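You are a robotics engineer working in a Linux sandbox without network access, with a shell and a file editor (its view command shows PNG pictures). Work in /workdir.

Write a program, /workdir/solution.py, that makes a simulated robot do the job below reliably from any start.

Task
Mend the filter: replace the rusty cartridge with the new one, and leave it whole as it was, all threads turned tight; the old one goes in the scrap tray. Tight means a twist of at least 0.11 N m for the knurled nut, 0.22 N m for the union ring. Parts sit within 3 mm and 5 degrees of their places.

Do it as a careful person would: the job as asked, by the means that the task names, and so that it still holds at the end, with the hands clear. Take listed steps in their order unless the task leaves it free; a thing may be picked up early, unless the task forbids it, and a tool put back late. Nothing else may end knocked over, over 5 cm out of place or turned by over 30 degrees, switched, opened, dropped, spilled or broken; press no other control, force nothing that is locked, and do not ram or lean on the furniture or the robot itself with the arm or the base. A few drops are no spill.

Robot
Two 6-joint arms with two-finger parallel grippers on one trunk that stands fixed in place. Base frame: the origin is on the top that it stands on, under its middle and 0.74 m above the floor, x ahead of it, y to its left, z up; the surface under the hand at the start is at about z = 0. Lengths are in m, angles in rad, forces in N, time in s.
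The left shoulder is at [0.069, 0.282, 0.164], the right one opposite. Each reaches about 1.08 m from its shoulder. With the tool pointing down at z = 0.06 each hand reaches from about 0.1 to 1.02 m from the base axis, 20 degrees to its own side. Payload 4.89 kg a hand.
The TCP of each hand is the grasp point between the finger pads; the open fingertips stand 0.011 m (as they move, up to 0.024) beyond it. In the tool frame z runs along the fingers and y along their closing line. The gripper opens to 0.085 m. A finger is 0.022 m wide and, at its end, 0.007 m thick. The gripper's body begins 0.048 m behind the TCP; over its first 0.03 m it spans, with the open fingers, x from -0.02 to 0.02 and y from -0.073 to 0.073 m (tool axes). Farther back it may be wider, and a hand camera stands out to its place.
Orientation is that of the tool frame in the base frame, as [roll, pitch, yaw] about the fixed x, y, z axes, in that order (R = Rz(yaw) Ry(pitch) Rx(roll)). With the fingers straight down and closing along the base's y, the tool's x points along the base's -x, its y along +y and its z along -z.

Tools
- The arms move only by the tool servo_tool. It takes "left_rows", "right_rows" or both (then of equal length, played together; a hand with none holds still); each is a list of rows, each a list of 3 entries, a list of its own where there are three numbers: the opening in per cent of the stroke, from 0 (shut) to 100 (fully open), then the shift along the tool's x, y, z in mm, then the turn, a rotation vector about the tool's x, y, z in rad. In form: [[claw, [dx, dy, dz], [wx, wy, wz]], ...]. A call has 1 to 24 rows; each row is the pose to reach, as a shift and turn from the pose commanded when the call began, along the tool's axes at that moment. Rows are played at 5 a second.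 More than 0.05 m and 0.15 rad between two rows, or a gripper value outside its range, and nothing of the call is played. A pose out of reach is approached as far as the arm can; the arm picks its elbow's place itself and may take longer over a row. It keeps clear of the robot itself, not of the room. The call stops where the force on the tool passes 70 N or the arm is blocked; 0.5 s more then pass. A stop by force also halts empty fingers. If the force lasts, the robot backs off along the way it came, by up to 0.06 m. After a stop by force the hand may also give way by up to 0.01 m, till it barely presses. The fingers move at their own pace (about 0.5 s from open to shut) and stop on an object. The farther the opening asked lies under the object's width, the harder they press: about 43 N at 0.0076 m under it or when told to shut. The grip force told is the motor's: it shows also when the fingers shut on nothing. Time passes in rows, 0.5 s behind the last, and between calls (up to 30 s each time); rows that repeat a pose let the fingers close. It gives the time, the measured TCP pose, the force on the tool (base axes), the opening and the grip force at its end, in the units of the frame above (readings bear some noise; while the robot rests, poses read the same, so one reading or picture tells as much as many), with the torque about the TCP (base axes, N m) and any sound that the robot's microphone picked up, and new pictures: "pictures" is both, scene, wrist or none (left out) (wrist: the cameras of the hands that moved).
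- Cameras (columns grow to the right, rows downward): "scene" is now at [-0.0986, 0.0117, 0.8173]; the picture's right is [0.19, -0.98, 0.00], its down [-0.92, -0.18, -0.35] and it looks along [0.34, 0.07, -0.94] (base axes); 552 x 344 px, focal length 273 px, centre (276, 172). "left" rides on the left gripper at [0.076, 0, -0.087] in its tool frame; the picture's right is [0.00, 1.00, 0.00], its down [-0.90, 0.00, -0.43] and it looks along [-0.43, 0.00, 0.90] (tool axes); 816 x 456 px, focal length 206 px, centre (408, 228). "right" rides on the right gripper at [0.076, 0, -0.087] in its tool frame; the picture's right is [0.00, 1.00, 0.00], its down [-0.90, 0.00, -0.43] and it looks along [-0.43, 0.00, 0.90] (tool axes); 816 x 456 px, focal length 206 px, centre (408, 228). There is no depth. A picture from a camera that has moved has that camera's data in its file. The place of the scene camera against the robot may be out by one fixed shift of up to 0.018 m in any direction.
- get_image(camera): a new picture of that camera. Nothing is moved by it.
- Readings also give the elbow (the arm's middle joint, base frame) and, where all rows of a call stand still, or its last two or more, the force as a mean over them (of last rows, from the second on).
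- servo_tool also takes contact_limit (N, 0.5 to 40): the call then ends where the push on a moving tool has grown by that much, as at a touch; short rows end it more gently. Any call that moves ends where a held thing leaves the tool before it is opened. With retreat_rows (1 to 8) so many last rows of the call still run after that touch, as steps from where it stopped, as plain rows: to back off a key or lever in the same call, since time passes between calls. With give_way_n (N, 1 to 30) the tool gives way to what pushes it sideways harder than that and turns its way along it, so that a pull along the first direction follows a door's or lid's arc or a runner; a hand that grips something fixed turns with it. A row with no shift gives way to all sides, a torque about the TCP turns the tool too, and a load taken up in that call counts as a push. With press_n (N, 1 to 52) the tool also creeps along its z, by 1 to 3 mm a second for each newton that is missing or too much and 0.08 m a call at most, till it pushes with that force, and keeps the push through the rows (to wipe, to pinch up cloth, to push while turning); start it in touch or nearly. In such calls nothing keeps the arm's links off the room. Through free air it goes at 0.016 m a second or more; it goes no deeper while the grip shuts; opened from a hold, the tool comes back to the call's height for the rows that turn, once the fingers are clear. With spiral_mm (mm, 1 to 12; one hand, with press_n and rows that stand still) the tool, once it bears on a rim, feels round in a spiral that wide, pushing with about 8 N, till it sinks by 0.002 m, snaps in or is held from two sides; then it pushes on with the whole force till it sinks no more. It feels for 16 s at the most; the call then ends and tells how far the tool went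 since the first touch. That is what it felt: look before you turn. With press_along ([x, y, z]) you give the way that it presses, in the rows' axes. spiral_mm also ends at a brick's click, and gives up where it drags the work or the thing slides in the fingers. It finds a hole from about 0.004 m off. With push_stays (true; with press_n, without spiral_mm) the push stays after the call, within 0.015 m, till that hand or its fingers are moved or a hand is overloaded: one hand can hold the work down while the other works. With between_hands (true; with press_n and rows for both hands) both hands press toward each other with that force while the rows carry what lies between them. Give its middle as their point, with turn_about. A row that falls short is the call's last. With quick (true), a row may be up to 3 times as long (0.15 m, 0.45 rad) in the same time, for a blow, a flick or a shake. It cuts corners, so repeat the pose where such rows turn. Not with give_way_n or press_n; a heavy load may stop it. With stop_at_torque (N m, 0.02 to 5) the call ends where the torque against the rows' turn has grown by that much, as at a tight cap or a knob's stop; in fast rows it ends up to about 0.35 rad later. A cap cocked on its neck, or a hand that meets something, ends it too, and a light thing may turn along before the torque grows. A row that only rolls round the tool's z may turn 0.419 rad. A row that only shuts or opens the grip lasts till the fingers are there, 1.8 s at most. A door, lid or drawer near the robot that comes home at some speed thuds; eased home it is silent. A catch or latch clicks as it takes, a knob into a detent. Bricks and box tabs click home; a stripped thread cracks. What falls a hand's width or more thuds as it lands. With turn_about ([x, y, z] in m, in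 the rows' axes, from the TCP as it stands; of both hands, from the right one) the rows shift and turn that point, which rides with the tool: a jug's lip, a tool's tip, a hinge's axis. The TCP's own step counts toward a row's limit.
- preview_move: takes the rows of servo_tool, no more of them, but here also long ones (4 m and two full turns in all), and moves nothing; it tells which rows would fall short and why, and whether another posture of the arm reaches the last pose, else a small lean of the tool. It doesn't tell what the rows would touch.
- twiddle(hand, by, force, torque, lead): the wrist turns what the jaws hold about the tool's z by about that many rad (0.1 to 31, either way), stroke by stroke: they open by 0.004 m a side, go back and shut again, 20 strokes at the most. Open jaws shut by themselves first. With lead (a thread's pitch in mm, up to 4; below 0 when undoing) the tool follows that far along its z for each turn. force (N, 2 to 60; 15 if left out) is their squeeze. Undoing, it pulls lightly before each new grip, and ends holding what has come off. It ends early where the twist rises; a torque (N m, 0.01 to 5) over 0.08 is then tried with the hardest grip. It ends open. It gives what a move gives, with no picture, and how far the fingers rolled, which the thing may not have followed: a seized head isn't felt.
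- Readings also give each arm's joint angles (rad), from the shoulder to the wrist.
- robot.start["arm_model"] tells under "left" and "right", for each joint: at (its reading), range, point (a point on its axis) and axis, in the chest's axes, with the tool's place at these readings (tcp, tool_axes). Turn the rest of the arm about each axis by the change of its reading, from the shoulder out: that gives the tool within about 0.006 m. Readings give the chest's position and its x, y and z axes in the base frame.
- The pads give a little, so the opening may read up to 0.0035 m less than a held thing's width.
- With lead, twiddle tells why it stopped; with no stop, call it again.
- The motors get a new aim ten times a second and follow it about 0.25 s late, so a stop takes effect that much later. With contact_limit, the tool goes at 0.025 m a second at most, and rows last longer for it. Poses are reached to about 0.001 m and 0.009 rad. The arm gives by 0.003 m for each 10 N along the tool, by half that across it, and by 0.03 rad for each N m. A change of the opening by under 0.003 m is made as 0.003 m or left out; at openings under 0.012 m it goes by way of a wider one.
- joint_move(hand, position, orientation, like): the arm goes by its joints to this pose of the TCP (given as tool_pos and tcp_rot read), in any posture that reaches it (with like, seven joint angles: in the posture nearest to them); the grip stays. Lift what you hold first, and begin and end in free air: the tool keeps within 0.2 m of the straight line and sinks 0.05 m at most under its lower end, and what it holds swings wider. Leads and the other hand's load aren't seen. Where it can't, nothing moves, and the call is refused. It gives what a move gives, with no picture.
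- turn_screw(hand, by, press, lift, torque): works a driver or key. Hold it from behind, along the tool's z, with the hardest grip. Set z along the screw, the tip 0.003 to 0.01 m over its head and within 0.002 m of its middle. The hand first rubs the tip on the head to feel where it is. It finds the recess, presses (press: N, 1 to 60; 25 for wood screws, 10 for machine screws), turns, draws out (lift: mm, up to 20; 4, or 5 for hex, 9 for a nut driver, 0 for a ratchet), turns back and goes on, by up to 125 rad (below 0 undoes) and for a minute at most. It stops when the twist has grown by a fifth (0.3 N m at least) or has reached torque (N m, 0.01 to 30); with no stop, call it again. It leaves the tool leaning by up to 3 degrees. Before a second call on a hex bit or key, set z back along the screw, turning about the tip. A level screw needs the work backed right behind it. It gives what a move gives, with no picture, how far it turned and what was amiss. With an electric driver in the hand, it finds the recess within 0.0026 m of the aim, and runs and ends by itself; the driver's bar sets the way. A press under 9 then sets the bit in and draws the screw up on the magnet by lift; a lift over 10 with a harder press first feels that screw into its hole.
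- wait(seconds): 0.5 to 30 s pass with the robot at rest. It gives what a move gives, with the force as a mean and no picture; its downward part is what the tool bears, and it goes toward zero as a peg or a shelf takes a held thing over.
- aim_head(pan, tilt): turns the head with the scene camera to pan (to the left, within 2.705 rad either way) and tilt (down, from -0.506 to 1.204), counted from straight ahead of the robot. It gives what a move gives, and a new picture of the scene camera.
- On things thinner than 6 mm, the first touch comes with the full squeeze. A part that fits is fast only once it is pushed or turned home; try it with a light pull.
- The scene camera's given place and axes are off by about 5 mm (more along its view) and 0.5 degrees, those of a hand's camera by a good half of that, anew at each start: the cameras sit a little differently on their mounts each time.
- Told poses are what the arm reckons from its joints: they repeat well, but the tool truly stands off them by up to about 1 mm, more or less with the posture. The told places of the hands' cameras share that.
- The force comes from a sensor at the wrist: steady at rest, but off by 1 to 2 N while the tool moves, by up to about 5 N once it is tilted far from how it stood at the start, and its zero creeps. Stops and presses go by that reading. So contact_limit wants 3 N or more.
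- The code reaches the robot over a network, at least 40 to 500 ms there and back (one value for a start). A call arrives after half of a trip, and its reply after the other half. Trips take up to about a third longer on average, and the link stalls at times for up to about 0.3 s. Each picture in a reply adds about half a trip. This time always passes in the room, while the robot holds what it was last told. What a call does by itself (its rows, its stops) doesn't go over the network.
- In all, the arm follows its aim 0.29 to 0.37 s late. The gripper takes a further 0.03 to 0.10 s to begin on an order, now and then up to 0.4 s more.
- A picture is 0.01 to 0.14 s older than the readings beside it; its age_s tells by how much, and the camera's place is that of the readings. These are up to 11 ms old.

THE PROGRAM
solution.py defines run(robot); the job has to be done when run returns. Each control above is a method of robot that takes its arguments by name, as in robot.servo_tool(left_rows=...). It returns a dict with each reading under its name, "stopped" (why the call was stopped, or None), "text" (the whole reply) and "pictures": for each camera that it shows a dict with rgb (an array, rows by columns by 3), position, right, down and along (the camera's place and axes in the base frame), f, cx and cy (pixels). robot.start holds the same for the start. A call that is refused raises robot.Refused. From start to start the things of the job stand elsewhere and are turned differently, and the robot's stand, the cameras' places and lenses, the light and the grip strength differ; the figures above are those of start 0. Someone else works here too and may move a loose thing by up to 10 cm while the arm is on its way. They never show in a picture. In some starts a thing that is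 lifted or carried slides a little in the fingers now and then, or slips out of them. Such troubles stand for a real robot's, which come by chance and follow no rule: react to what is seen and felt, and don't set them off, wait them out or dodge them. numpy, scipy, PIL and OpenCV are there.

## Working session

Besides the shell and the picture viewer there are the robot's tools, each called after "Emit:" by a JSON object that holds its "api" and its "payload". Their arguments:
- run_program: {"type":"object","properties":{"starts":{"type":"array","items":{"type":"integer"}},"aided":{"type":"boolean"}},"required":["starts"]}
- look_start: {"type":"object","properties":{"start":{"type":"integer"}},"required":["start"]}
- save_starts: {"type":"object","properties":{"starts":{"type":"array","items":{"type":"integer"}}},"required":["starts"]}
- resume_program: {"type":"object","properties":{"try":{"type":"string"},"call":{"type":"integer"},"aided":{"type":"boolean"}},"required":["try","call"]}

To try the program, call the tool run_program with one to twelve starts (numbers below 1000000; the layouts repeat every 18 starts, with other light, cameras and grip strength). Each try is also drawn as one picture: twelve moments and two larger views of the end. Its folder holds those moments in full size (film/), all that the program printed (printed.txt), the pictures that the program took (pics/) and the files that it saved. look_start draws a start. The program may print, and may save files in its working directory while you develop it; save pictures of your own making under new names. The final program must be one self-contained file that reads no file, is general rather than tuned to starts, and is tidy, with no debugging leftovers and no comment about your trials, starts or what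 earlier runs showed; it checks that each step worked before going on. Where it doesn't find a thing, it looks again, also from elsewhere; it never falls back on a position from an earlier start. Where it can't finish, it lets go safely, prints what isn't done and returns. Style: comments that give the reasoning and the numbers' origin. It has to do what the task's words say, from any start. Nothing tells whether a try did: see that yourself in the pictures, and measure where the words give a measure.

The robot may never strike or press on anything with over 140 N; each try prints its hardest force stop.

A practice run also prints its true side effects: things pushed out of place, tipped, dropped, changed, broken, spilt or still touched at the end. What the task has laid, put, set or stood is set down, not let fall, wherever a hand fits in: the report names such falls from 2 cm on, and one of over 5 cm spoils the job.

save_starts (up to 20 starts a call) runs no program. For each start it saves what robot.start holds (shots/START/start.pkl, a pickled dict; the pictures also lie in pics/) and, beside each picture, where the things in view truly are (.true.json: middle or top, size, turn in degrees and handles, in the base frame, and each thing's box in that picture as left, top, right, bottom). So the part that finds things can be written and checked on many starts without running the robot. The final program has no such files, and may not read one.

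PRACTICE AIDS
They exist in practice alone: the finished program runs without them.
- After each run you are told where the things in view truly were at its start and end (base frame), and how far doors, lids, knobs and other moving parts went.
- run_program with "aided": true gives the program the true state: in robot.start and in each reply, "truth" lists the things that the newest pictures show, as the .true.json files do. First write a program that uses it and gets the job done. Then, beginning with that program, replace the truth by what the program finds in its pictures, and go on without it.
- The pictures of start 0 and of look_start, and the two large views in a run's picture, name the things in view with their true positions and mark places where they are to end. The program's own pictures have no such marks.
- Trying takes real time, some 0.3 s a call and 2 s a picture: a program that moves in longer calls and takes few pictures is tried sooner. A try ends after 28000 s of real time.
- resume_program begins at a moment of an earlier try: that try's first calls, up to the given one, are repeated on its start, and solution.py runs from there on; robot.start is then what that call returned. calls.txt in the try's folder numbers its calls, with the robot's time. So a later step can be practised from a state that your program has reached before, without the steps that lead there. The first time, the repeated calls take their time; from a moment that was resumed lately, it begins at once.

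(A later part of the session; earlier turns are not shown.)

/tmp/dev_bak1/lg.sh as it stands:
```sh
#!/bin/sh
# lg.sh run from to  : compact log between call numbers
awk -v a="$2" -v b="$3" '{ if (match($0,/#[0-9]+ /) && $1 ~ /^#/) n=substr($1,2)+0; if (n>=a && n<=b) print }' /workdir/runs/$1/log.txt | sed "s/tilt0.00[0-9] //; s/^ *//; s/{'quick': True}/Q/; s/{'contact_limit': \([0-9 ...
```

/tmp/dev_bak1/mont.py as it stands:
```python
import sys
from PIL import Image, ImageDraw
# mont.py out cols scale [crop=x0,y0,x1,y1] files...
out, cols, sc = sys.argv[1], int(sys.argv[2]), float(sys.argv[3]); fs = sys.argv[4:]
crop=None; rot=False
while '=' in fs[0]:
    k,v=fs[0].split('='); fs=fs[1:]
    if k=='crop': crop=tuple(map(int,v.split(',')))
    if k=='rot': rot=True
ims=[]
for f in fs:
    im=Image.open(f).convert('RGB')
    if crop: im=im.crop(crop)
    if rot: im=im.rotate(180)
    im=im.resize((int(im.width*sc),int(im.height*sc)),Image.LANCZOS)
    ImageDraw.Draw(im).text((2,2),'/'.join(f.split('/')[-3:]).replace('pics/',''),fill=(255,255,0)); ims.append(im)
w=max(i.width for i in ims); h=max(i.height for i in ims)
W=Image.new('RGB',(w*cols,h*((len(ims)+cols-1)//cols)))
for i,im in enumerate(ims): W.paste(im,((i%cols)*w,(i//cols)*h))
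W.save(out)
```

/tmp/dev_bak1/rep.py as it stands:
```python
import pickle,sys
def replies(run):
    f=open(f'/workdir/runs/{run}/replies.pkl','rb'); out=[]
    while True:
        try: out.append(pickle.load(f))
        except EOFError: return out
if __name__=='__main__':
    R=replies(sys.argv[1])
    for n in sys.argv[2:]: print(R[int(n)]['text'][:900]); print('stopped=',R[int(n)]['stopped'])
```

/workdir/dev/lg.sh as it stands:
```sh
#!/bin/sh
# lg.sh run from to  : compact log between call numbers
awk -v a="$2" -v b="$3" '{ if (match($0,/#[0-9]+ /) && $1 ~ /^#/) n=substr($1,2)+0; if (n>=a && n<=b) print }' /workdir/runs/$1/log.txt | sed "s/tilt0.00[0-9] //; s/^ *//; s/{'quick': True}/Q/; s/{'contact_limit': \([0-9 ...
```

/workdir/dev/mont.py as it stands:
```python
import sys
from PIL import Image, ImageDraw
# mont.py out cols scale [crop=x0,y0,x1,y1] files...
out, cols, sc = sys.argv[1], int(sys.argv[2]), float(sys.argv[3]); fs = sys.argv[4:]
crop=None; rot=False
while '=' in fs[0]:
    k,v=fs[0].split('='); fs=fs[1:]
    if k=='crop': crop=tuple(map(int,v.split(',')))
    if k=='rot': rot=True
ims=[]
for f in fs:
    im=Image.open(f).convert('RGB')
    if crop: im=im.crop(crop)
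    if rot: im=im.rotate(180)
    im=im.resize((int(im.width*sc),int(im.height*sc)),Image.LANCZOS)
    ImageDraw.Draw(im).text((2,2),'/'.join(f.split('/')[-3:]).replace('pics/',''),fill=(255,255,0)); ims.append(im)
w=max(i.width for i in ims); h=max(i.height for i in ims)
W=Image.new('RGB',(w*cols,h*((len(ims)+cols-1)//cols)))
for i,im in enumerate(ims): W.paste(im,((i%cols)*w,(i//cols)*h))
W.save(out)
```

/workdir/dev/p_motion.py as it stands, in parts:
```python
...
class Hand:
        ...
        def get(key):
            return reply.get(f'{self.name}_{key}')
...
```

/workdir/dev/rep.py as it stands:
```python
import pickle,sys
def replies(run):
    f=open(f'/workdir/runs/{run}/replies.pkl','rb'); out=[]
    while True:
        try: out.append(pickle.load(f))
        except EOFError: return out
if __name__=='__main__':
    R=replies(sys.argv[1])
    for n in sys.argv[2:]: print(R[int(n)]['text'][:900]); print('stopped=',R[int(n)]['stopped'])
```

Emit:
{"api": "run_program", "payload": {"starts": [31,33,34,35,4,7,36,37,38,39,41,44], "aided": true}}

```text
start 31: the program ran to its end; ended at 652 s after 350 calls; force stops 0; side effects: none; picture: runs/016_start31/film.png
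truly, at the start (base frame, m): new cartridge middle [0.216, -0.094, 0.038], turned 38.0 degrees; end disc middle [0.19, 0.1, 0.15], turned -90.0 degrees; filter bowl middle [0.19, 0.1, 0.122], turned -90.0 degrees; knurled nut middle [0.19, 0.1, 0.161], turned -90.0 degrees; union ring middle [0.19, 0.1, 0.065], turned -90.0 degrees; rusty cartridge middle [0.19, 0.1, 0.109], turned -90.0 degrees; scrap tray top [0.21, -0.23, 0.004], turned -90.0 degrees; leaflet middle [0.434, 0.057, 0.133], turned -106.0 degrees
truly, at the end (base frame, m): new cartridge middle [0.191, 0.1, 0.108], turned 47.0 degrees; end disc middle [0.19, 0.1, 0.15], turned -90.0 degrees; filter bowl middle [0.19, 0.1, 0.122], turned -90.0 degrees; knurled nut middle [0.19, 0.1, 0.161], turned 75.0 degrees; union ring middle [0.19, 0.1, 0.065], turned -64.0 degrees; rusty cartridge middle [0.212, -0.224, 0.042], turned -100.0 degrees; scrap tray top [0.21, -0.23, 0.004], turned -90.0 degrees; leaflet middle [0.434, 0.057, 0.133], turned -106.0 degrees; scrap tray middle [0.21, -0.23, 0.013], turned -90.0 degrees
end #350 t=652

start 33: the program ran to its end; ended at 757 s after 363 calls; force stops 0; side effects: none; picture: runs/016_start33/film.png
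truly, at the start (base frame, m): new cartridge middle [0.078, 0.138, 0.038], turned -15.0 degrees; end disc middle [0.19, 0.15, 0.15], turned -90.0 degrees; filter bowl middle [0.19, 0.15, 0.122], turned -90.0 degrees; knurled nut middle [0.19, 0.15, 0.161], turned -90.0 degrees; union ring middle [0.19, 0.15, 0.065], turned -90.0 degrees; rusty cartridge middle [0.19, 0.15, 0.109], turned -90.0 degrees; scrap tray top [0.246, 0.006, 0.004], turned 5.0 degrees; leaflet middle [0.489, 0.049, 0.133], turned -83.0 degrees; scrap tray middle [0.246, 0.006, 0.013], turned 5.0 degrees
truly, at the end (base frame, m): new cartridge middle [0.19, 0.149, 0.108], turned -19.0 degrees; end disc middle [0.191, 0.15, 0.15], turned -90.0 degrees; filter bowl middle [0.19, 0.15, 0.122], turned -89.0 degrees; knurled nut middle [0.19, 0.15, 0.161], turned 22.0 degrees; union ring middle [0.19, 0.15, 0.065], turned -70.0 degrees; rusty cartridge middle [0.247, -0.015, 0.042], turned -84.0 degrees; scrap tray top [0.246, 0.006, 0.004], turned 5.0 degrees; scrap tray middle [0.246, 0.006, 0.013], turned 5.0 degrees; leaflet middle [0.489, 0.049, 0.133], turned -83.0 degrees
end #363 t=757

start 34: the program ran to its end; ended at 683 s after 363 calls; force stops 0; side effects: none; picture: runs/016_start34/film.png
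truly, at the start (base frame, m): new cartridge middle [0.078, 0.067, 0.038], turned 69.0 degrees; end disc middle [0.14, 0.15, 0.15], turned -90.0 degrees; filter bowl middle [0.14, 0.15, 0.122], turned -90.0 degrees; knurled nut middle [0.14, 0.15, 0.161], turned -90.0 degrees; union ring middle [0.14, 0.15, 0.065], turned -90.0 degrees; rusty cartridge middle [0.14, 0.15, 0.109], turned -90.0 degrees; scrap tray top [0.13, -0.077, 0.004], turned 83.0 degrees; leaflet middle [0.395, 0.267, 0.133], turned -69.0 degrees
truly, at the end (base frame, m): new cartridge middle [0.14, 0.15, 0.108], turned 55.0 degrees; end disc middle [0.14, 0.15, 0.15], turned -90.0 degrees; filter bowl middle [0.14, 0.15, 0.122], turned -90.0 degrees; knurled nut middle [0.14, 0.15, 0.161], turned 22.0 degrees; union ring middle [0.14, 0.15, 0.065], turned -66.0 degrees; rusty cartridge middle [0.133, -0.076, 0.042], turned -92.0 degrees; scrap tray top [0.13, -0.077, 0.004], turned 83.0 degrees; scrap tray middle [0.13, -0.077, 0.013], turned 83.0 degrees
end #363 t=683

start 35: the program ran to its end; ended at 815 s after 400 calls; force stops 0; side effects: none; picture: runs/016_start35/film.png
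truly, at the start (base frame, m): new cartridge middle [0.282, 0.066, 0.038], turned -97.0 degrees; end disc middle [0.19, 0.1, 0.15], turned -90.0 degrees; filter bowl middle [0.19, 0.1, 0.122], turned -90.0 degrees; knurled nut middle [0.19, 0.1, 0.161], turned -90.0 degrees; union ring middle [0.19, 0.1, 0.065], turned -90.0 degrees; rusty cartridge middle [0.19, 0.1, 0.109], turned -90.0 degrees; scrap tray top [0.25, -0.086, 0.004], turned -122.0 degrees; leaflet middle [0.494, 0.059, 0.133], turned -86.0 degrees
truly, at the end (base frame, m): new cartridge middle [0.19, 0.099, 0.108], turned -98.0 degrees; end disc middle [0.19, 0.1, 0.15], turned -90.0 degrees; filter bowl middle [0.19, 0.1, 0.122], turned -91.0 degrees; knurled nut middle [0.19, 0.1, 0.161], turned 18.0 degrees; union ring middle [0.19, 0.1, 0.065], turned -56.0 degrees; rusty cartridge middle [0.246, -0.089, 0.042], turned -90.0 degrees; scrap tray top [0.25, -0.086, 0.004], turned -122.0 degrees; scrap tray middle [0.25, -0.086, 0.013], turned -122.0 degrees; leaflet middle [0.494, 0.059, 0.133], turned -86.0 degrees
end #400 t=815

start 4: the program ran to its end; ended at 602 s after 328 calls; force stops 0; side effects: none; picture: runs/016_start4/film.png
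truly, at the start (base frame, m): new cartridge middle [0.257, 0.015, 0.038], turned -138.0 degrees; end disc middle [0.19, 0.1, 0.15], turned -90.0 degrees; filter bowl middle [0.19, 0.1, 0.122], turned -90.0 degrees; knurled nut middle [0.19, 0.1, 0.161], turned -90.0 degrees; union ring middle [0.19, 0.1, 0.065], turned -90.0 degrees; rusty cartridge middle [0.19, 0.1, 0.109], turned -90.0 degrees; scrap tray top [0.137, -0.104, 0.004], turned 2.0 degrees; leaflet middle [0.412, 0.178, 0.133], turned -85.0 degrees
truly, at the end (base frame, m): new cartridge middle [0.19, 0.1, 0.108], turned -132.0 degrees; end disc middle [0.19, 0.1, 0.15], turned -99.0 degrees; filter bowl middle [0.329, -0.206, 0.025], turned 153.0 degrees; knurled nut middle [0.19, 0.1, 0.161], turned -71.0 degrees; union ring middle [0.327, -0.261, 0.029], turned -1.0 degrees; rusty cartridge middle [0.128, -0.107, 0.042], turned -99.0 degrees; scrap tray top [0.137, -0.104, 0.004], turned 2.0 degrees; scrap tray middle [0.137, -0.104, 0.013], turned 2.0 degrees; leaflet middle [0.412, 0.178, 0.133], turned -85.0 degrees
#137 Setback: the knurled nut has slipped from the fingers.
#301 Setback: the bowl does not go onto its seat.
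#305 Setback: the bowl did not meet the table.
#309 Setback: the bowl did not meet the table.
#313 Setback: the bowl did not meet the table.
#317 Setback: the bowl did not meet the table.
#321 Setback: the bowl did not meet the table.
#321 Giving up: too many setbacks. Not done: fit the bowl; see that the rusty cartridge is in the tray.
end #328 t=602

start 7: the program ran to its end; ended at 708 s after 379 calls; force stops 0; side effects: none; picture: runs/016_start7/film.png
truly, at the start (base frame, m): new cartridge middle [0.121, 0.226, 0.038], turned -33.0 degrees; end disc middle [0.09, 0.15, 0.15], turned -90.0 degrees; filter bowl middle [0.09, 0.15, 0.122], turned -90.0 degrees; knurled nut middle [0.09, 0.15, 0.161], turned -90.0 degrees; union ring middle [0.09, 0.15, 0.065], turned -90.0 degrees; rusty cartridge middle [0.09, 0.15, 0.109], turned -90.0 degrees; scrap tray top [0.153, -0.035, 0.004], turned -167.0 degrees; leaflet middle [0.397, 0.116, 0.133], turned -90.0 degrees
truly, at the end (base frame, m): new cartridge middle [0.09, 0.149, 0.108], turned 33.0 degrees; end disc middle [0.09, 0.15, 0.15], turned -91.0 degrees; filter bowl middle [0.09, 0.15, 0.122], turned -91.0 degrees; knurled nut middle [0.09, 0.15, 0.161], turned 23.0 degrees; union ring middle [0.09, 0.15, 0.065], turned -68.0 degrees; rusty cartridge middle [0.151, -0.038, 0.042], turned -67.0 degrees; scrap tray top [0.153, -0.035, 0.004], turned -167.0 degrees; scrap tray middle [0.153, -0.035, 0.013], turned -167.0 degrees; leaflet middle [0.397, 0.116, 0.133], turned -90.0 degrees
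end #379 t=708

start 36: the program ran to its end; ended at 748 s after 371 calls; force stops 1, the hardest at 70 N; side effects: none; picture: runs/016_start36/film.png
truly, at the start (base frame, m): new cartridge middle [0.227, -0.025, 0.038], turned -11.0 degrees; end disc middle [0.19, 0.15, 0.15], turned -90.0 degrees; filter bowl middle [0.19, 0.15, 0.122], turned -90.0 degrees; union ring middle [0.19, 0.15, 0.065], turned -90.0 degrees; rusty cartridge middle [0.19, 0.15, 0.109], turned -90.0 degrees; scrap tray top [0.21, -0.18, 0.004], turned -90.0 degrees; leaflet middle [0.436, 0.163, 0.133], turned -87.0 degrees
truly, at the end (base frame, m): new cartridge middle [0.19, 0.15, 0.108], turned -19.0 degrees; end disc middle [0.19, 0.151, 0.15], turned -90.0 degrees; filter bowl middle [0.19, 0.15, 0.122], turned -78.0 degrees; knurled nut middle [0.19, 0.15, 0.161], turned 136.0 degrees; union ring middle [0.19, 0.15, 0.065], turned -48.0 degrees; rusty cartridge middle [0.215, -0.174, 0.042], turned -83.0 degrees; scrap tray top [0.21, -0.18, 0.004], turned -90.0 degrees; scrap tray middle [0.21, -0.18, 0.013], turned -90.0 degrees; leaflet middle [0.436, 0.163, 0.133], turned -87.0 degrees
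inject bowl
#77 Setback: the bowl has slipped from the fingers.
#338 Setback: the arm was stopped (stopped in row 2 (right hand): the force on the tool passed its limit at 70 N (the readings are from after the stop); the commanded pose is now the measured one).
end #371 t=748

start 37: the program ran to its end; ended at 398 s after 210 calls; force stops 0; side effects: sf spent was dropped, not set down; picture: runs/016_start37/film.png
truly, at the start (base frame, m): new cartridge middle [0.139, -0.001, 0.038], turned -95.0 degrees; end disc middle [0.19, 0.15, 0.15], turned -90.0 degrees; filter bowl middle [0.19, 0.15, 0.122], turned -90.0 degrees; knurled nut middle [0.19, 0.15, 0.161], turned -90.0 degrees; union ring middle [0.19, 0.15, 0.065], turned -90.0 degrees; rusty cartridge middle [0.19, 0.15, 0.109], turned -90.0 degrees; scrap tray top [0.259, 0.018, 0.004], turned 23.0 degrees; leaflet middle [0.497, 0.169, 0.133], turned -88.0 degrees; scrap tray middle [0.259, 0.018, 0.013], turned 23.0 degrees
truly, at the end (base frame, m): new cartridge middle [0.139, -0.001, 0.038], turned -95.0 degrees; end disc middle [0.331, -0.119, 0.005], turned -82.0 degrees; filter bowl middle [0.31, 0.199, 0.056], turned -86.0 degrees; knurled nut middle [0.151, -0.12, 0.006], turned -101.0 degrees; union ring middle [0.309, 0.199, 0.009], turned -48.0 degrees; rusty cartridge middle [0.224, 0.097, 0.044], turned -91.0 degrees; scrap tray top [0.26, 0.017, 0.004], turned 23.0 degrees; scrap tray middle [0.26, 0.017, 0.013], turned 23.0 degrees; leaflet middle [0.497, 0.169, 0.133], turned -88.0 degrees
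inject rusty
#147 Setback: the rusty cartridge has slipped from the fingers.
#159 Setback: the rusty cartridge is not where it was.
#171 Setback: the rusty cartridge is not where it was.
#183 Setback: the rusty cartridge is not where it was.
#195 Setback: the rusty cartridge is not where it was.
#207 Setback: the rusty cartridge is not where it was.
#207 Giving up: too many setbacks. Not done: take off the rusty cartridge; fit the new cartridge; fit the end disc; fit the knurled nut; fit the bowl; see that the rusty cartridge is in the tray.
end #210 t=398

start 38: the program ran to its end; ended at 478 s after 249 calls; force stops 0; side effects: none; picture: runs/016_start38/film.png
truly, at the start (base frame, m): new cartridge middle [0.285, 0.224, 0.038], turned -146.0 degrees; end disc middle [0.19, 0.15, 0.15], turned -90.0 degrees; filter bowl middle [0.19, 0.15, 0.122], turned -90.0 degrees; knurled nut middle [0.19, 0.15, 0.161], turned -90.0 degrees; union ring middle [0.19, 0.15, 0.065], turned -90.0 degrees; rusty cartridge middle [0.19, 0.15, 0.109], turned -90.0 degrees; scrap tray top [0.166, -0.11, 0.004], turned -48.0 degrees; leaflet middle [0.494, 0.088, 0.133], turned -87.0 degrees; scrap tray middle [0.166, -0.11, 0.013], turned -48.0 degrees
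truly, at the end (base frame, m): new cartridge middle [0.338, 0.246, 0.015], turned -69.0 degrees; end disc middle [0.09, 0.14, 0.005], turned -124.0 degrees; filter bowl middle [0.289, 0.001, 0.056], turned -87.0 degrees; knurled nut middle [0.31, 0.121, 0.006], turned -77.0 degrees; union ring middle [0.289, 0.0, 0.009], turned -30.0 degrees; rusty cartridge middle [0.164, -0.109, 0.042], turned -84.0 degrees; leaflet middle [0.494, 0.088, 0.133], turned -87.0 degrees; scrap tray middle [0.166, -0.11, 0.013], turned -48.0 degrees
inject new
#166 Setback: the new cartridge has slipped from the fingers.
#181 Setback: the fingers did not close on the new cartridge.
#197 Setback: the fingers did not close on the new cartridge.
#213 Setback: the fingers did not close on the new cartridge.
#229 Setback: the fingers did not close on the new cartridge.
#245 Setback: the fingers did not close on the new cartridge.
#245 Giving up: too many setbacks. Not done: fit the new cartridge; fit the end disc; fit the knurled nut; fit the bowl; see that the rusty cartridge is in the tray.
#249 The hand could not be taken clear: the arm was stopped (out of reach).
end #249 t=478

start 39: the program ran to its end; ended at 689 s after 389 calls; force stops 0; side effects: none; picture: runs/016_start39/film.png
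truly, at the start (base frame, m): new cartridge middle [0.277, -0.047, 0.038], turned -71.0 degrees; end disc middle [0.19, 0.15, 0.15], turned -90.0 degrees; filter bowl middle [0.19, 0.15, 0.122], turned -90.0 degrees; knurled nut middle [0.19, 0.15, 0.161], turned -90.0 degrees; union ring middle [0.19, 0.15, 0.065], turned -90.0 degrees; rusty cartridge middle [0.19, 0.15, 0.109], turned -90.0 degrees; scrap tray top [0.21, -0.18, 0.004], turned -90.0 degrees; leaflet middle [0.409, 0.265, 0.133], turned -109.0 degrees
truly, at the end (base frame, m): new cartridge middle [0.191, 0.15, 0.108], turned -72.0 degrees; end disc middle [0.19, 0.151, 0.15], turned -52.0 degrees; filter bowl middle [0.19, 0.15, 0.122], turned -88.0 degrees; knurled nut middle [0.19, 0.15, 0.161], turned 146.0 degrees; union ring middle [0.19, 0.15, 0.065], turned -43.0 degrees; rusty cartridge middle [0.21, -0.179, 0.042], turned -90.0 degrees; scrap tray top [0.21, -0.18, 0.004], turned -90.0 degrees; scrap tray middle [0.21, -0.18, 0.013], turned -90.0 degrees
inject disc
#192 Setback: the end disc has slipped from the fingers.
end #389 t=689

start 41: the program ran to its end; ended at 782 s after 410 calls; force stops 0; side effects: none; picture: runs/016_start41/film.png
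truly, at the start (base frame, m): new cartridge middle [0.054, -0.092, 0.038], turned 110.0 degrees; end disc middle [0.19, 0.05, 0.15], turned -90.0 degrees; filter bowl middle [0.19, 0.05, 0.122], turned -90.0 degrees; knurled nut middle [0.19, 0.05, 0.161], turned -90.0 degrees; union ring middle [0.19, 0.05, 0.065], turned -90.0 degrees; rusty cartridge middle [0.19, 0.05, 0.109], turned -90.0 degrees; scrap tray top [0.21, -0.28, 0.004], turned -90.0 degrees; leaflet middle [0.505, 0.078, 0.133], turned -75.0 degrees
truly, at the end (base frame, m): new cartridge middle [0.19, 0.049, 0.109], turned 110.0 degrees; end disc middle [0.19, 0.049, 0.151], turned -109.0 degrees; filter bowl middle [0.29, -0.099, 0.056], turned -93.0 degrees; knurled nut middle [0.17, -0.101, 0.006], turned 16.0 degrees; union ring middle [0.29, -0.099, 0.009], turned -52.0 degrees; rusty cartridge middle [0.214, -0.275, 0.042], turned -90.0 degrees; scrap tray top [0.21, -0.28, 0.004], turned -90.0 degrees; scrap tray middle [0.21, -0.28, 0.013], turned -90.0 degrees; leaflet middle [0.505, 0.078, 0.133], turned -75.0 degrees
inject nut
#119 Setback: the knurled nut has slipped from the fingers.
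#216 Setback: the knurled nut does not go onto its seat.
#248 Setback: a move was refused (row 1 steps farther than a row can; nothing moved).
#303 Setback: the knurled nut did not run down its thread.
#331 Setback: the knurled nut does not go onto its seat.
#369 Setback: the knurled nut does not go onto its seat.
#400 Setback: the knurled nut does not go onto its seat.
#400 Giving up: too many setbacks. Not done: fit the knurled nut; fit the bowl; see that the rusty cartridge is in the tray.
end #409 t=781

start 44: the program ran to its end; ended at 745 s after 374 calls; force stops 0; side effects: none; picture: runs/016_start44/film.png
truly, at the start (base frame, m): new cartridge middle [0.292, 0.162, 0.038], turned 134.0 degrees; end disc middle [0.19, 0.15, 0.15], turned -90.0 degrees; filter bowl middle [0.19, 0.15, 0.122], turned -90.0 degrees; knurled nut middle [0.19, 0.15, 0.161], turned -90.0 degrees; union ring middle [0.19, 0.15, 0.065], turned -90.0 degrees; rusty cartridge middle [0.19, 0.15, 0.109], turned -90.0 degrees; scrap tray top [0.21, -0.18, 0.004], turned -90.0 degrees; leaflet middle [0.48, 0.231, 0.133], turned -88.0 degrees
truly, at the end (base frame, m): new cartridge middle [0.19, 0.15, 0.108], turned 131.0 degrees; end disc middle [0.191, 0.15, 0.15], turned -98.0 degrees; filter bowl middle [0.19, 0.15, 0.122], turned -85.0 degrees; knurled nut middle [0.19, 0.15, 0.161], turned 5.0 degrees; union ring middle [0.19, 0.15, 0.065], turned -64.0 degrees; rusty cartridge middle [0.209, -0.179, 0.042], turned -91.0 degrees; scrap tray top [0.21, -0.18, 0.004], turned -90.0 degrees; scrap tray middle [0.21, -0.18, 0.013], turned -90.0 degrees
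inject bowl
#275 Setback: the bowl has slipped from the fingers.
end #374 t=745
```

```bash
cd /workdir; dev/lg.sh 016_start4 133 138 | grep -v "^seek\|^locate"; echo ...; dev/lg.sh 016_start4 280 306 | grep -v "^seek\|^locate"; grep "= bowl" runs/016_start4/log.txt | sed 's/^ *//'; ls runs/016_start4/pics | grep right.png | tail -8 | tr '\n' ' '
```

```text
#133 t279.8 r1  p[190.0 100.4 187.3] yaw-2.362 w22.8/30 F[-0.1 1.2 -0.5] Tz0.010 
is_fast -> False 
lift_off(knurled nut)
#134 t280.9 r2  p[190.0 100.5 187.4] yaw-2.362 w22.8/30 F[-0.1 0.9 -0.4] Tz0.010 
draw_off(knurled nut)
#135 t282.5 r4 CL12 p[190.1 100.4 203.1] yaw-2.362 w22.8/30 F[0.1 0.9 -0.9] Tz-0.010 
#136 t283.4 r1  p[190.0 100.6 213.2] yaw-2.362 w22.8/30 F[-0.8 0.5 -0.3] Tz0.010 
set_aside(knurled nut)
free_spot(knurled nut) -> [90.0 140.0 0.0] 
#137 t285.7 r12 Q p[90.2 140.4 209.9] yaw1.848 w12.7/0 F[0.2 0.6 0.4] Tz0.010 STOP8 the held thing left the tool; the commanded po
!! Setback the knurled nut has slipped from the fingers
>> Setback: the knurled nut has slipped from the fingers.
recover()
#138 t286.9 r2  p[90.0 140.2 209.7] yaw1.850 w26.8/0 F[0.4 0.0 0.6] Tz0.020 
...
#280 t515.7 r4 CL5 p[309.5 -160.4 93.9] yaw1.562 w66.3/0 F[-0.1 0.5 0.7] Tz0.030 
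#281 picture 36
= bowl [309.6 -160.5 9.0]  err [-0.4 0.5 0.0] (truth#281 tilt 0)
#282 t516.8 r1  p[309.4 -160.5 94.0] yaw1.562 w66.3/0 F[-0.2 0.8 1.0] Tz0.030 
#283 t517.8 r1  p[310.6 -160.0 93.9] yaw1.562 w66.3/0 F[0.1 0.5 1.0] Tz0.020 
#284 t518.7 r1  p[310.6 -160.0 93.9] yaw1.562 w66.3/0 F[0.2 1.0 1.0] Tz0.020 
#285 t519.6 r1  p[309.6 -159.8 94.0] yaw1.562 w66.3/0 F[0.4 0.7 0.9] Tz0.030 
#286 t520.8 r2  p[309.5 -159.8 94.2] yaw1.571 w43.5/28 F[-0.3 0.1 1.8] Tz0.030 
slide(bowl)
#287 picture 37
slide -> -0.0061 
#288 t522.2 r1  p[309.5 -160.1 124.0] yaw1.571 w42.8/33 F[0.3 0.9 1.0] Tz0.010 
#289 t525.6 r13 Q p[189.1 101.0 290.5] yaw1.648 w42.4/32 F[0.7 -1.0 1.1] Tz0.030 
slide(bowl, 0.0039)
#290 picture 38
slide -> -0.0089 
#291 t526.8 r1  p[189.3 100.3 279.0] yaw1.646 w42.4/33 F[-0.3 -1.1 1.3] Tz0.020 
#292 t527.7 r1  p[189.3 100.3 279.0] yaw1.646 w42.4/32 F[-0.2 -1.3 0.5] Tz0.020 
#293 t528.6 r1  p[190.4 101.0 278.6] yaw1.646 w42.4/32 F[-0.2 -1.4 1.0] Tz0.040 
#294 t529.6 r1  p[189.9 100.6 278.8] yaw1.646 w42.4/32 F[0.7 -0.9 0.5] Tz0.040 
#295 t533.5 r24 CL8 p[189.4 100.9 224.3] yaw1.646 w42.8/32 F[-0.2 0.9 0.0] Tz0.040 STOP17 changed by as much as was asked; the com
#296 t539.6 r2 {'press_n': 6, 'spiral_mm': 3} p[190.6 98.2 216.0] yaw1.646 tilt0.011 w42.8/32 F[0.2 -1.2 5.2] Tz0.040 STOP2 it san
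#297 t540.8 r16 CL8 p[190.5 98.1 216.1] yaw1.646 w42.8/32 F[-0.2 0.0 0.4] Tz0.020 STOP3 changed by as much as was asked; the comma
#298 t558.1 r2 {'press_n': 6, 'spiral_mm': 4} p[194.4 97.1 211.2] yaw1.645 tilt0.020 w42.8/32 F[-0.1 -1.5 6.0] Tz0.040 
#299 t559.2 r15 CL8 p[194.4 96.3 211.2] yaw1.646 w42.8/32 F[-0.1 0.5 2.2] Tz0.020 STOP3 changed by as much as was asked; the comma
draw_off(bowl)
#300 t560.8 r4 CL12 p[195.1 96.8 227.1] yaw1.646 w42.8/32 F[-0.3 0.8 -0.5] Tz0.000 
#301 t562.3 r4  p[189.7 100.6 291.5] yaw1.646 w42.8/32 F[0.0 0.6 0.0] Tz0.000 
!! Setback the bowl does not go onto its seat
>> Setback: the bowl does not go onto its seat.
recover()
#302 t563.2 r1  p[189.8 100.9 320.3] yaw1.646 w42.8/33 F[-0.3 1.0 -1.1] Tz0.000 
set_aside(bowl)
free_spot(bowl) -> [330.0 -160.0 0.0] 
#303 t565.9 r9 Q p[329.9 -159.8 139.2] yaw1.545 w42.8/32 F[-0.6 1.2 0.0] Tz0.030 
#304 picture 39
lower(bowl, [330.0 -160.0 0.0])
#305 t569.6 r14 CL4 p[330.3 -160.0 86.3] yaw1.545 w42.8/33 F[-0.1 0.7 0.3] Tz0.040 
!! Setback the bowl did not meet the table
>> Setback: the bowl did not meet the table.
recover()
#306 t570.5 r1  p[330.0 -160.0 116.4] yaw1.545 w42.8/32 F[0.2 0.6 -0.3] Tz0.000 
set_aside(bowl)
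free_spot(bowl) -> [330.0 -160.0 0.0] 
= bowl [310.1 -160.8 9.0]  err [0.1 0.2 0.0] (truth#100 tilt 0)
= bowl [308.9 -161.7 9.0]  err [-1.1 -0.7 0.0] (truth#144 tilt 0)
= bowl [309.9 -160.7 9.0]  err [-0.1 0.3 0.0] (truth#279 tilt 0)
= bowl [309.6 -160.5 9.0]  err [-0.4 0.5 0.0] (truth#281 tilt 0)
332_right.png 335_right.png 350_right.png 354_right.png 358_right.png 362_right.png 367_right.png 370_right.png 
```

```bash
cd /workdir && cat > dev/pic.py <<'E'
import glob,sys
def pic(run,no): return sorted(glob.glob(f'/workdir/runs/{run}/pics/*right.png'))[no]
if __name__=='__main__': print(' '.join(pic(sys.argv[1],int(n)) for n in sys.argv[2:]))
E
python dev/mont.py /tmp/m.png 4 1.4 crop=290,130,530,400 $(python dev/pic.py 016_start4 36 37 38 39) $(python dev/pic.py 016_start7 -7 -6 -5 -4); python - <<'E'
import sys; sys.path.insert(0,'/workdir/dev')
from rep import replies
R=replies('016_start4')
for n in (281,287,288,290,304):
    print(n,[(t['name'],t.get('centre'),t.get('tilt')) for t in R[n].get('truth') or [] if t['name'] in('filter bowl','union ring')])
E
```

```text
281 [('filter bowl', [0.31, -0.161, 0.056], 0), ('union ring', [0.31, -0.161, 0.009], 0)]
287 [('filter bowl', [0.31, -0.161, 0.056], 0), ('union ring', [0.31, -0.161, 0.009], 0)]
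288 [('filter bowl', [0.309, -0.16, 0.056], 1), ('union ring', [0.308, -0.16, 0.009], 0)]
290 [('filter bowl', [0.189, 0.082, 0.226], 22), ('union ring', [0.188, 0.06, 0.175], 25)]
304 [('filter bowl', [0.329, -0.207, 0.105], 73), ('union ring', [0.327, -0.262, 0.087], 73)]
```

View /tmp/m.png

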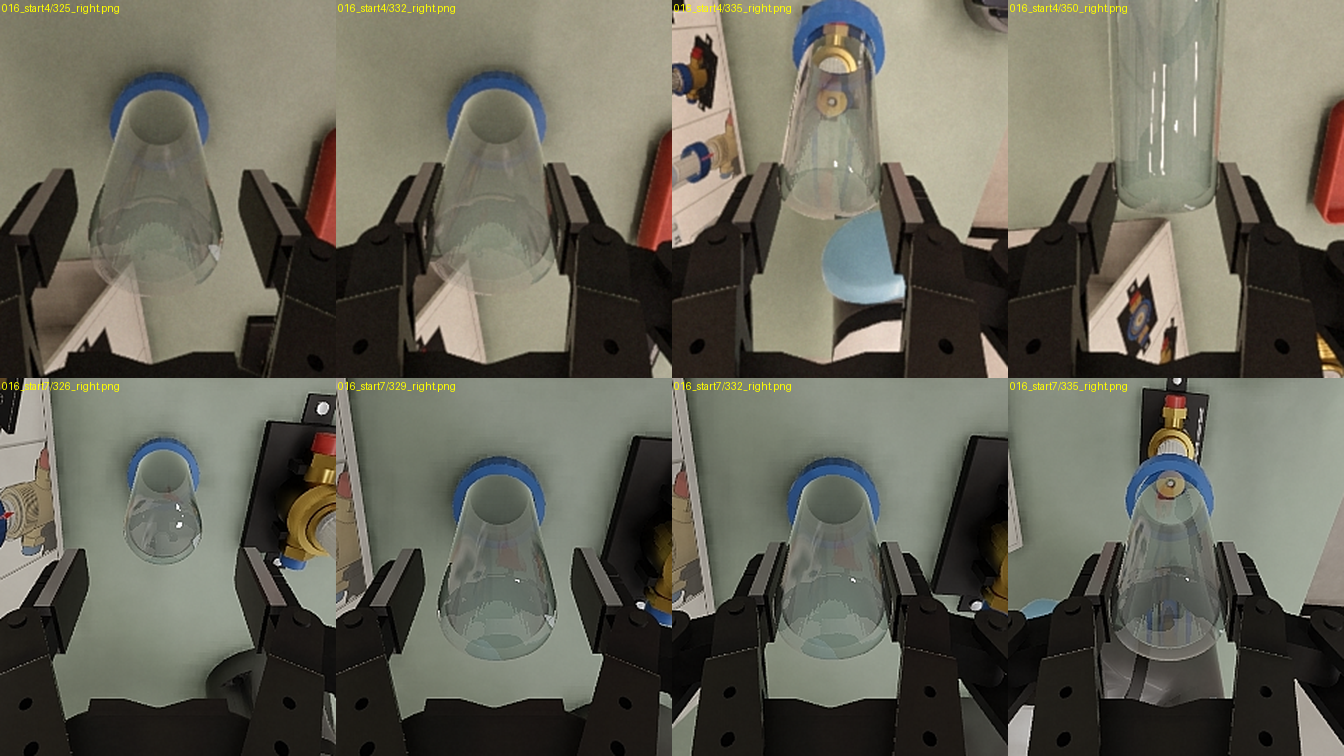

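```bash
cd /workdir && cat > dev/tr.py <<'E'
import sys; sys.path.insert(0,'/workdir/dev')
from rep import replies
R=replies(sys.argv[1]); last=None
for n,r in enumerate(R):
    for t in r.get('truth') or []:
        if sys.argv[2] in t['name'] and int(sys.argv[3])<=n<=int(sys.argv[4]):
            k=(t.get('centre'),t.get('tilt'),t.get('yaw'))
            if last is None or max(abs(a-b) for a,b in zip(k[0],last[0]))>0.004 or abs(k[1]-last[1])>3: print(n,k,end='; '); last=k
print()
E
dev/lg.sh 016_start38 166 181 110 | grep -v "^seek"; python dev/tr.py 016_start38 new 160 249; python dev/tr.py 016_start37 rusty 140 210; python dev/tr.py 016_start41 nut 115 130;python dev/tr.py 016_start39 disc 188 200; python dev/tr.py 016_start36 bowl 70 90; python dev/tr.py 016_start44 bowl 270 290;  python dev/tr.py 016_start4 nut 135 150
```

```text
#166 t342.2 r13 Q p[236.8 188.1 269.5] yaw1.557 w19.6/0 F[-0.1 -0.1 0.0] Tz0.010  heard: thud
!! Setback the new cartridge has slipped from the fingers
>> Setback: the new cartridge has slipped from the fingers.
recover()
#167 t343.7 r2  p[236.8 188.1 269.4] yaw1.557 w33.7/0 F[0.1 0.0 0.0] Tz0.020 
#168 t344.7 r1  p[236.8 188.1 269.4] yaw1.557 w33.7/0 F[0.0 0.1 -0.1] Tz0.010 
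#169 t345.7 r1  p[236.8 188.2 270.5] yaw1.557 w33.7/0 F[-0.1 0.2 0.3] Tz0.020 
take_stock()
#170 t346.9 r2 Q p[190.1 149.9 240.3] yaw1.564 w59.7/0 F[-0.4 -0.1 0.0] Tz0.030 
#171 picture 23
on_filter(new cartridge, view23) -> False 
score 0.06
locate(bowl, view23) -> True 
= bowl [289.4 -2.4 9.0]  err [0.4 -2.4 0.0] (truth#171 tilt 0)
locate(rusty cartridge, view23) -> False cpu0.6
locate(new cartridge, view23) -> True cpu1.7
= new cartridge [344.5 247.8 15.0] LYING [0.97 0.26 0.00] err [6.5 1.8 0.0] (truth#171 tilt 90)
locate(end disc, view23) -> True 
= end disc [87.9 140.4 4.5]  err [-2.1 0.4 -0.5] (truth#171 tilt 0)
locate(knurled nut, view23) -> True 
= knurled nut [312.9 121.2 6.0]  err [2.9 0.2 0.0] (truth#171 tilt 0)
#172 t352.7 r10 Q p[239.6 -79.6 339.8] yaw-0.004 w59.7/0 F[-0.2 0.0 0.2] Tz0.020 
#173 picture 24
locate(rusty cartridge, view24) -> False cpu0.7
#174 t355.7 r6 Q p[239.4 140.3 339.7] yaw-0.000 w59.7/0 F[-0.3 -0.3 -0.1] Tz0.010 
#175 picture 25
locate(rusty cartridge, view25, [160.0 -117.0 37.5], 0.0040, 0.5000) -> True 
= rusty cartridge [161.2 -112.2 41.5]  err [-2.8 -3.2 -0.5] (truth#175 tilt 0)
locate(rusty cartridge, view25) -> True cpu0.8
= rusty cartridge [161.2 -112.2 41.5]  err [-2.8 -3.2 -0.5] (truth#175 tilt 0)
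install(new cartridge)
put_on(new cartridge)
fetch(new cartridge)
stand_clear(new cartridge)
free_spot(new cartridge) -> [310.0 -200.0 0.0] 
#176 t359.0 r5 Q p[327.4 243.6 220.3] yaw0.260 w51.7/0 F[-0.5 -0.2 0.1] Tz0.030 
#177 picture 26
locate(new cartridge, view26, [308.2 238.1 15.0]) -> True 
= new cartridge [337.0 247.0 15.0] LYING [0.97 0.26 0.00] err [-1.0 1.0 0.0] (truth#177 tilt 90)
#178 t360.7 r1 Q p[318.9 242.6 220.4] yaw0.260 w51.7/0 F[-0.2 -0.2 0.2] Tz0.030 
#179 t362.4 r4 Q p[319.3 242.1 87.6] yaw0.261 tilt0.787 w51.7/0 F[1.6 -2.7 -2.9] Tz0.390 
#180 t364.2 r6 CL5 p[319.2 242.0 66.2] yaw0.261 tilt0.789 w51.7/0 F[1.6 -2.7 -3.3] Tz0.400 
#181 t365.6 r2  p[319.1 242.0 66.2] yaw0.261 tilt0.789 w19.6/0 F[1.7 -2.5 -3.5] Tz0.400 
!! Setback the fingers did not close on the new cartridge
>> Setback: the fingers did not close on the new cartridge.
recover()
160 ([0.285, 0.224, 0.038], 0, -146.0); 165 ([0.284, 0.224, 0.067], 0, -146.0); 166 ([0.338, 0.246, 0.015], 90, -69.0); 
140 ([0.19, 0.15, 0.109], 0, -90.0); 145 ([0.191, 0.149, 0.124], 0, -89.0); 146 ([0.191, 0.149, 0.224], 0, -89.0); 147 ([0.224, 0.097, 0.044], 50, -91.0); 
115 ([0.19, 0.05, 0.167], 1, 39.0); 117 ([0.19, 0.05, 0.183], 1, 39.0); 118 ([0.19, 0.049, 0.194], 1, 39.0); 119 ([0.086, -0.098, 0.006], 180, -49.0); 
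188 ([0.09, 0.14, 0.005], 0, -124.0); 191 ([0.09, 0.14, 0.034], 0, -123.0); 192 ([0.104, 0.131, 0.005], 0, -110.0); 
70 ([0.19, 0.15, 0.122], 0, -90.0); 75 ([0.19, 0.149, 0.13], 0, -88.0); 76 ([0.19, 0.149, 0.245], 0, -88.0); 77 ([0.334, -0.076, 0.056], 0, -86.0); 
270 ([0.269, 0.001, 0.056], 0, -85.0); 274 ([0.269, 0.0, 0.086], 0, -85.0); 275 ([0.269, 0.003, 0.056], 0, -81.0); 289 ([0.269, 0.003, 0.086], 0, -81.0); 290 ([0.191, 0.151, 0.253], 0, -86.0); 
135 ([0.19, 0.1, 0.183], 0, 36.0); 136 ([0.19, 0.1, 0.194], 0, 36.0); 137 ([0.101, 0.139, 0.006], 0, -78.0); 
```

```bash
cd /workdir && python dev/rep.py 016_start38 180 | sed -n '10,20p'; python - <<'E'
import sys; sys.path.insert(0,'/workdir/dev')
from rep import replies
R=replies('016_start38')
for n in (180,246,247,248,249): print(n,[l for l in R[n]['text'].split('\n') if 'reach' in l], R[n]['right_tool_pos'], R[n]['right_joint angles'])
E
dev/lg.sh 016_start41 119 122 | grep -v "^seek\|^locate"; dev/lg.sh 016_start41 203 216 | grep -v "^seek\|^locate"; dev/lg.sh 016_start41 238 250 | grep -v "^seek\|^locate"; python dev/tr.py 016_start41 nut 130 410
```

```text
right_tool_pos: [0.3192, 0.242, 0.0662]
right_tcp_rot: [3.138, 0.789, -2.883]
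right_contact_force: [1.6, -2.7, -3.3]
right_ft_torque: [0.43, -0.1, 0.4]
right_grip_width: 0.0517
right_grip_force: 0.1
right_joint angles: [1.204, 0.703, 0.0, 1.749, 2.988, 2.182, 0.771]
right_elbow: [0.1522, -0.1611, 0.488]
right hand out of reach, approached as far as the arm can: row 3 (row 3: the arm would meet the other arm; short by 0.01 m and 0.0 rad)
right joints allow a turn about the tool's z of: [2.269, -3.665]
chest position: [0.0001, -0.0001, 0.1641]
180 ['right hand out of reach, approached as far as the arm can: row 3 (row 3: the arm would meet the other arm; short by 0.01 m and 0.0 rad)'] [0.3192, 0.242, 0.0662] [1.204, 0.703, 0.0, 1.749, 2.988, 2.182, 0.771]
246 [] [0.319, 0.2429, 0.0692] [1.206, 0.698, 0.0, 1.745, 2.972, 2.183, 0.777]
247 [] [0.3001, 0.2368, 0.1313] [1.23, 0.571, 0.0, 1.752, 2.838, 2.196, 0.803]
248 [] [0.2996, 0.2369, 0.2497] [1.232, 0.408, 0.0, 1.646, 2.567, 2.196, 0.805]
249 ['right hand out of reach, approached as far as the arm can: row 2 (row 2: the arm would meet the other arm; short by 0.0 m and 0.105 rad)'] [0.2997, 0.2374, 0.2499] [1.19, 0.387, 0.0, 1.574, 2.368, 2.054, 0.827]
#119 t290.8 r11 Q p[176.9 -50.1 211.0] yaw2.100 w12.8/0 F[-0.1 0.6 -0.0] Tz0.000  heard: thud
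!! Setback the knurled nut has slipped from the fingers
>> Setback: the knurled nut has slipped from the fingers.
recover()
#120 t292.1 r2  p[176.9 -50.0 210.9] yaw2.100 w26.9/0 F[0.2 0.8 -0.3] Tz-0.010 
#121 t293.5 r2  p[176.7 -50.7 249.5] yaw2.100 w26.9/0 F[0.3 -0.1 -0.7] Tz-0.010 
#122 t294.6 r1  p[176.7 -50.6 249.4] yaw2.100 w26.9/0 F[0.4 -0.2 -0.6] Tz-0.010 
take_stock()
#203 t428.4 r2  p[86.7 -98.8 26.0] yaw1.632 w22.7/25 F[0.0 0.9 0.4] Tz0.000 
slide(knurled nut)
#204 picture 31
slide -> -0.0006 
#205 t430.0 r1  p[87.0 -98.8 56.6] yaw1.632 w22.7/26 F[-0.2 0.6 0.1] Tz-0.010 
#206 t433.6 r13 Q p[191.0 48.7 212.6] yaw-2.414 w22.7/26 F[-0.2 0.2 -0.7] Tz-0.010 
slide(knurled nut, -0.0006)
#207 picture 32
slide -> -0.0016 
#208 t435.3 r1  p[191.0 48.8 200.3] yaw-2.416 w22.7/27 F[-0.3 0.3 0.3] Tz0.010 
#209 t436.4 r1  p[191.1 48.4 201.1] yaw-2.416 w22.7/26 F[-0.2 0.4 0.4] Tz0.000 
#210 t437.5 r1  p[190.1 48.6 201.1] yaw-2.416 w22.7/26 F[-0.3 0.8 0.5] Tz0.000 
#211 t440.2 r9 CL4 p[190.7 49.8 183.5] yaw-2.407 w22.7/26 F[0.6 0.7 -0.9] Tz0.010 STOP9 changed by as much as was asked; the comma
start_nut(0.0000)
#212 t444.1 r14 ST0.18 p[190.3 49.6 186.0] yaw-1.826 w22.7/26 F[0.9 6.3 -1.1] Tz0.000 
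undone 5.09 twist -0.001
is_fast()
#213 t445.4 r2  p[190.2 48.4 191.3] yaw-1.824 w22.7/26 F[0.1 1.2 0.0] Tz0.000 
#214 t446.6 r1  p[190.4 49.2 187.1] yaw-1.822 w22.7/26 F[1.2 5.4 1.1] Tz0.010 
is_fast -> False 
start_nut -> False 
draw_off(knurled nut)
#215 t448.3 r4 CL12 p[190.0 48.4 201.5] yaw-1.822 w22.7/26 F[-0.3 -0.2 -1.1] Tz0.000 
#216 t449.4 r1  p[190.2 48.5 213.8] yaw-1.822 w22.7/26 F[0.1 0.4 -0.9] Tz-0.010 
!! Setback the knurled nut does not go onto its seat
>> Setback: the knurled nut does not go onto its seat.
recover()
#238 t485.2 r1  p[169.0 -100.0 26.0] yaw1.594 w44.8/0 F[-0.3 0.1 0.2] Tz0.000 
#239 t486.3 r1  p[169.8 -101.2 25.9] yaw1.594 w44.8/0 F[-0.5 0.4 -0.3] Tz0.000 
#240 t487.7 r2  p[168.7 -101.1 26.0] yaw1.594 w22.7/26 F[0.2 0.4 -0.1] Tz0.010 
slide(knurled nut)
#241 picture 39
slide -> -0.0024 
#242 t489.3 r1  p[168.6 -101.0 56.3] yaw1.594 w22.7/26 F[0.3 -0.1 -0.7] Tz-0.010 
#243 t492.9 r13 Q p[189.7 49.2 212.8] yaw-2.414 w22.7/26 F[0.7 -0.2 -0.9] Tz0.000 
slide(knurled nut, -0.0024)
#244 picture 40
slide -> -0.0019 
#245 t494.7 r1  p[190.4 48.7 201.3] yaw-2.407 w22.7/27 F[-0.3 0.8 -0.2] Tz0.010 
#246 t496.9 r9 CL4 p[190.5 49.2 191.2] yaw-2.409 w22.7/27 F[2.1 1.3 0.0] Tz0.000 STOP7 changed by as much as was asked; the comman
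#247 t501.1 r2 {'press_n': 6, 'spiral_mm': 3} p[191.7 50.4 180.7] yaw-2.409 w22.7/27 F[1.3 1.6 3.3] Tz0.020 STOP2 it sank and bear
#248 t502.2 r1 CL4 p[191.7 50.6 180.7] yaw-2.409 w22.7/27 F[-0.2 -0.1 2.2] Tz0.010 
start_nut(0.0000)
REFUSED servo_tool row 1 steps farther than a row can; nothing moved {'right_rows': [[14.705882352941176, [-2.005382707179562, 0.2
!! Setback a move was refused (row 1 steps farther than a row can; nothing moved)
>> Setback: a move was refused (row 1 steps farther than a row can; nothing moved).
recover()
#249 t503.9 r2  p[191.2 50.5 179.0] yaw-2.409 w44.8/0 F[0.4 0.1 -0.2] Tz0.000 
#250 t505.2 r2  p[191.3 50.5 180.0] yaw-2.409 w58.9/0 F[0.3 0.4 -0.5] Tz0.000 
130 ([0.086, -0.098, 0.006], 180, -49.0); 205 ([0.087, -0.098, 0.037], 180, -49.0); 206 ([0.19, 0.048, 0.193], 179, 79.0); 208 ([0.19, 0.049, 0.18], 180, 79.0); 211 ([0.19, 0.05, 0.164], 180, 80.0); 213 ([0.19, 0.048, 0.171], 180, 113.0); 214 ([0.19, 0.049, 0.167], 176, 115.0); 215 ([0.19, 0.048, 0.182], 176, 115.0); 216 ([0.19, 0.048, 0.194], 176, 115.0); 217 ([0.19, 0.048, 0.224], 176, 115.0); 218 ([0.169, -0.1, 0.052], 176, -60.0); 220 ([0.169, -0.099, 0.006], 180, -59.0); 242 ([0.168, -0.099, 0.036], 180, -58.0); 243 ([0.188, 0.049, 0.193], 180, 72.0); 245 ([0.189, 0.048, 0.181], 179, 73.0); 246 ([0.189, 0.049, 0.171], 179, 73.0); 247 ([0.19, 0.05, 0.161], 180, 73.0); 264 ([0.19, 0.049, 0.165], 180, 110.0); 265 ([0.19, 0.049, 0.161], 180, 110.0); 269 ([0.19, 0.049, 0.165], 180, 149.0); 270 ([0.19, 0.05, 0.161], 180, 149.0); 274 ([0.19, 0.049, 0.165], 180, -178.0); 275 ([0.19, 0.05, 0.161], 180, -178.0); 293 ([0.19, 0.049, 0.165], 180, 148.0); 294 ([0.19, 0.049, 0.161], 180, 148.0); 296 ([0.19, 0.049, 0.177], 180, 148.0); 297 ([0.19, 0.049, 0.187], 180, 148.0); 298 ([0.169, -0.102, 0.045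], 180, 18.0); 300 ([0.171, -0.1, 0.006], 180, 18.0); 322 ([0.171, -0.101, 0.036], 180, 18.0); 323 ([0.192, 0.05, 0.193], 180, 148.0); 325 ([0.191, 0.05, 0.181], 180, 148.0); 326 ([0.191, 0.05, 0.166], 180, 148.0); 328 ([0.191, 0.05, 0.171], 180, -178.0); 329 ([0.191, 0.05, 0.166], 180, -178.0); 330 ([0.191, 0.05, 0.182], 180, -178.0); 331 ([0.191, 0.05, 0.194], 180, -178.0); 332 ([0.191, 0.05, 0.224], 180, -178.0); 333 ([0.17, -0.101, 0.048], 180, 17.0); 335 ([0.17, -0.101, 0.006], 180, 17.0); 359 ([0.17, -0.102, 0.036], 180, 17.0); 360 ([0.191, 0.05, 0.193], 180, 148.0); 362 ([0.19, 0.049, 0.181], 180, 148.0); 364 ([0.191, 0.05, 0.161], 180, 148.0); 365 ([0.19, 0.049, 0.165], 180, -179.0); 366 ([0.19, 0.049, 0.169], 180, -178.0); 367 ([0.19, 0.05, 0.165], 180, -178.0); 368 ([0.19, 0.049, 0.181], 180, -178.0); 369 ([0.19, 0.049, 0.193], 180, -178.0); 370 ([0.19, 0.049, 0.223], 180, -178.0); 371 ([0.169, -0.101, 0.05], 180, 17.0); 373 ([0.169, -0.1, 0.006], 180, 17.0); 391 ([0.169, -0.101, 0.036], 180, 16.0); 392 ([0.191, 0.049, 0.19], 180, 147.0); 394 ([0.191, 0.049, 0.179], 180, 147.0); 395 ([0.191, 0.05, 0.161], 180, 147.0); 397 ([0.19, 0.049, 0.167], 180, -179.0); 399 ([0.19, 0.049, 0.179], 180, -179.0); 400 ([0.19, 0.049, 0.19], 180, -179.0); 401 ([0.169, -0.101, 0.045], 180, 16.0); 403 ([0.17, -0.101, 0.006], 180, 16.0); 
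```

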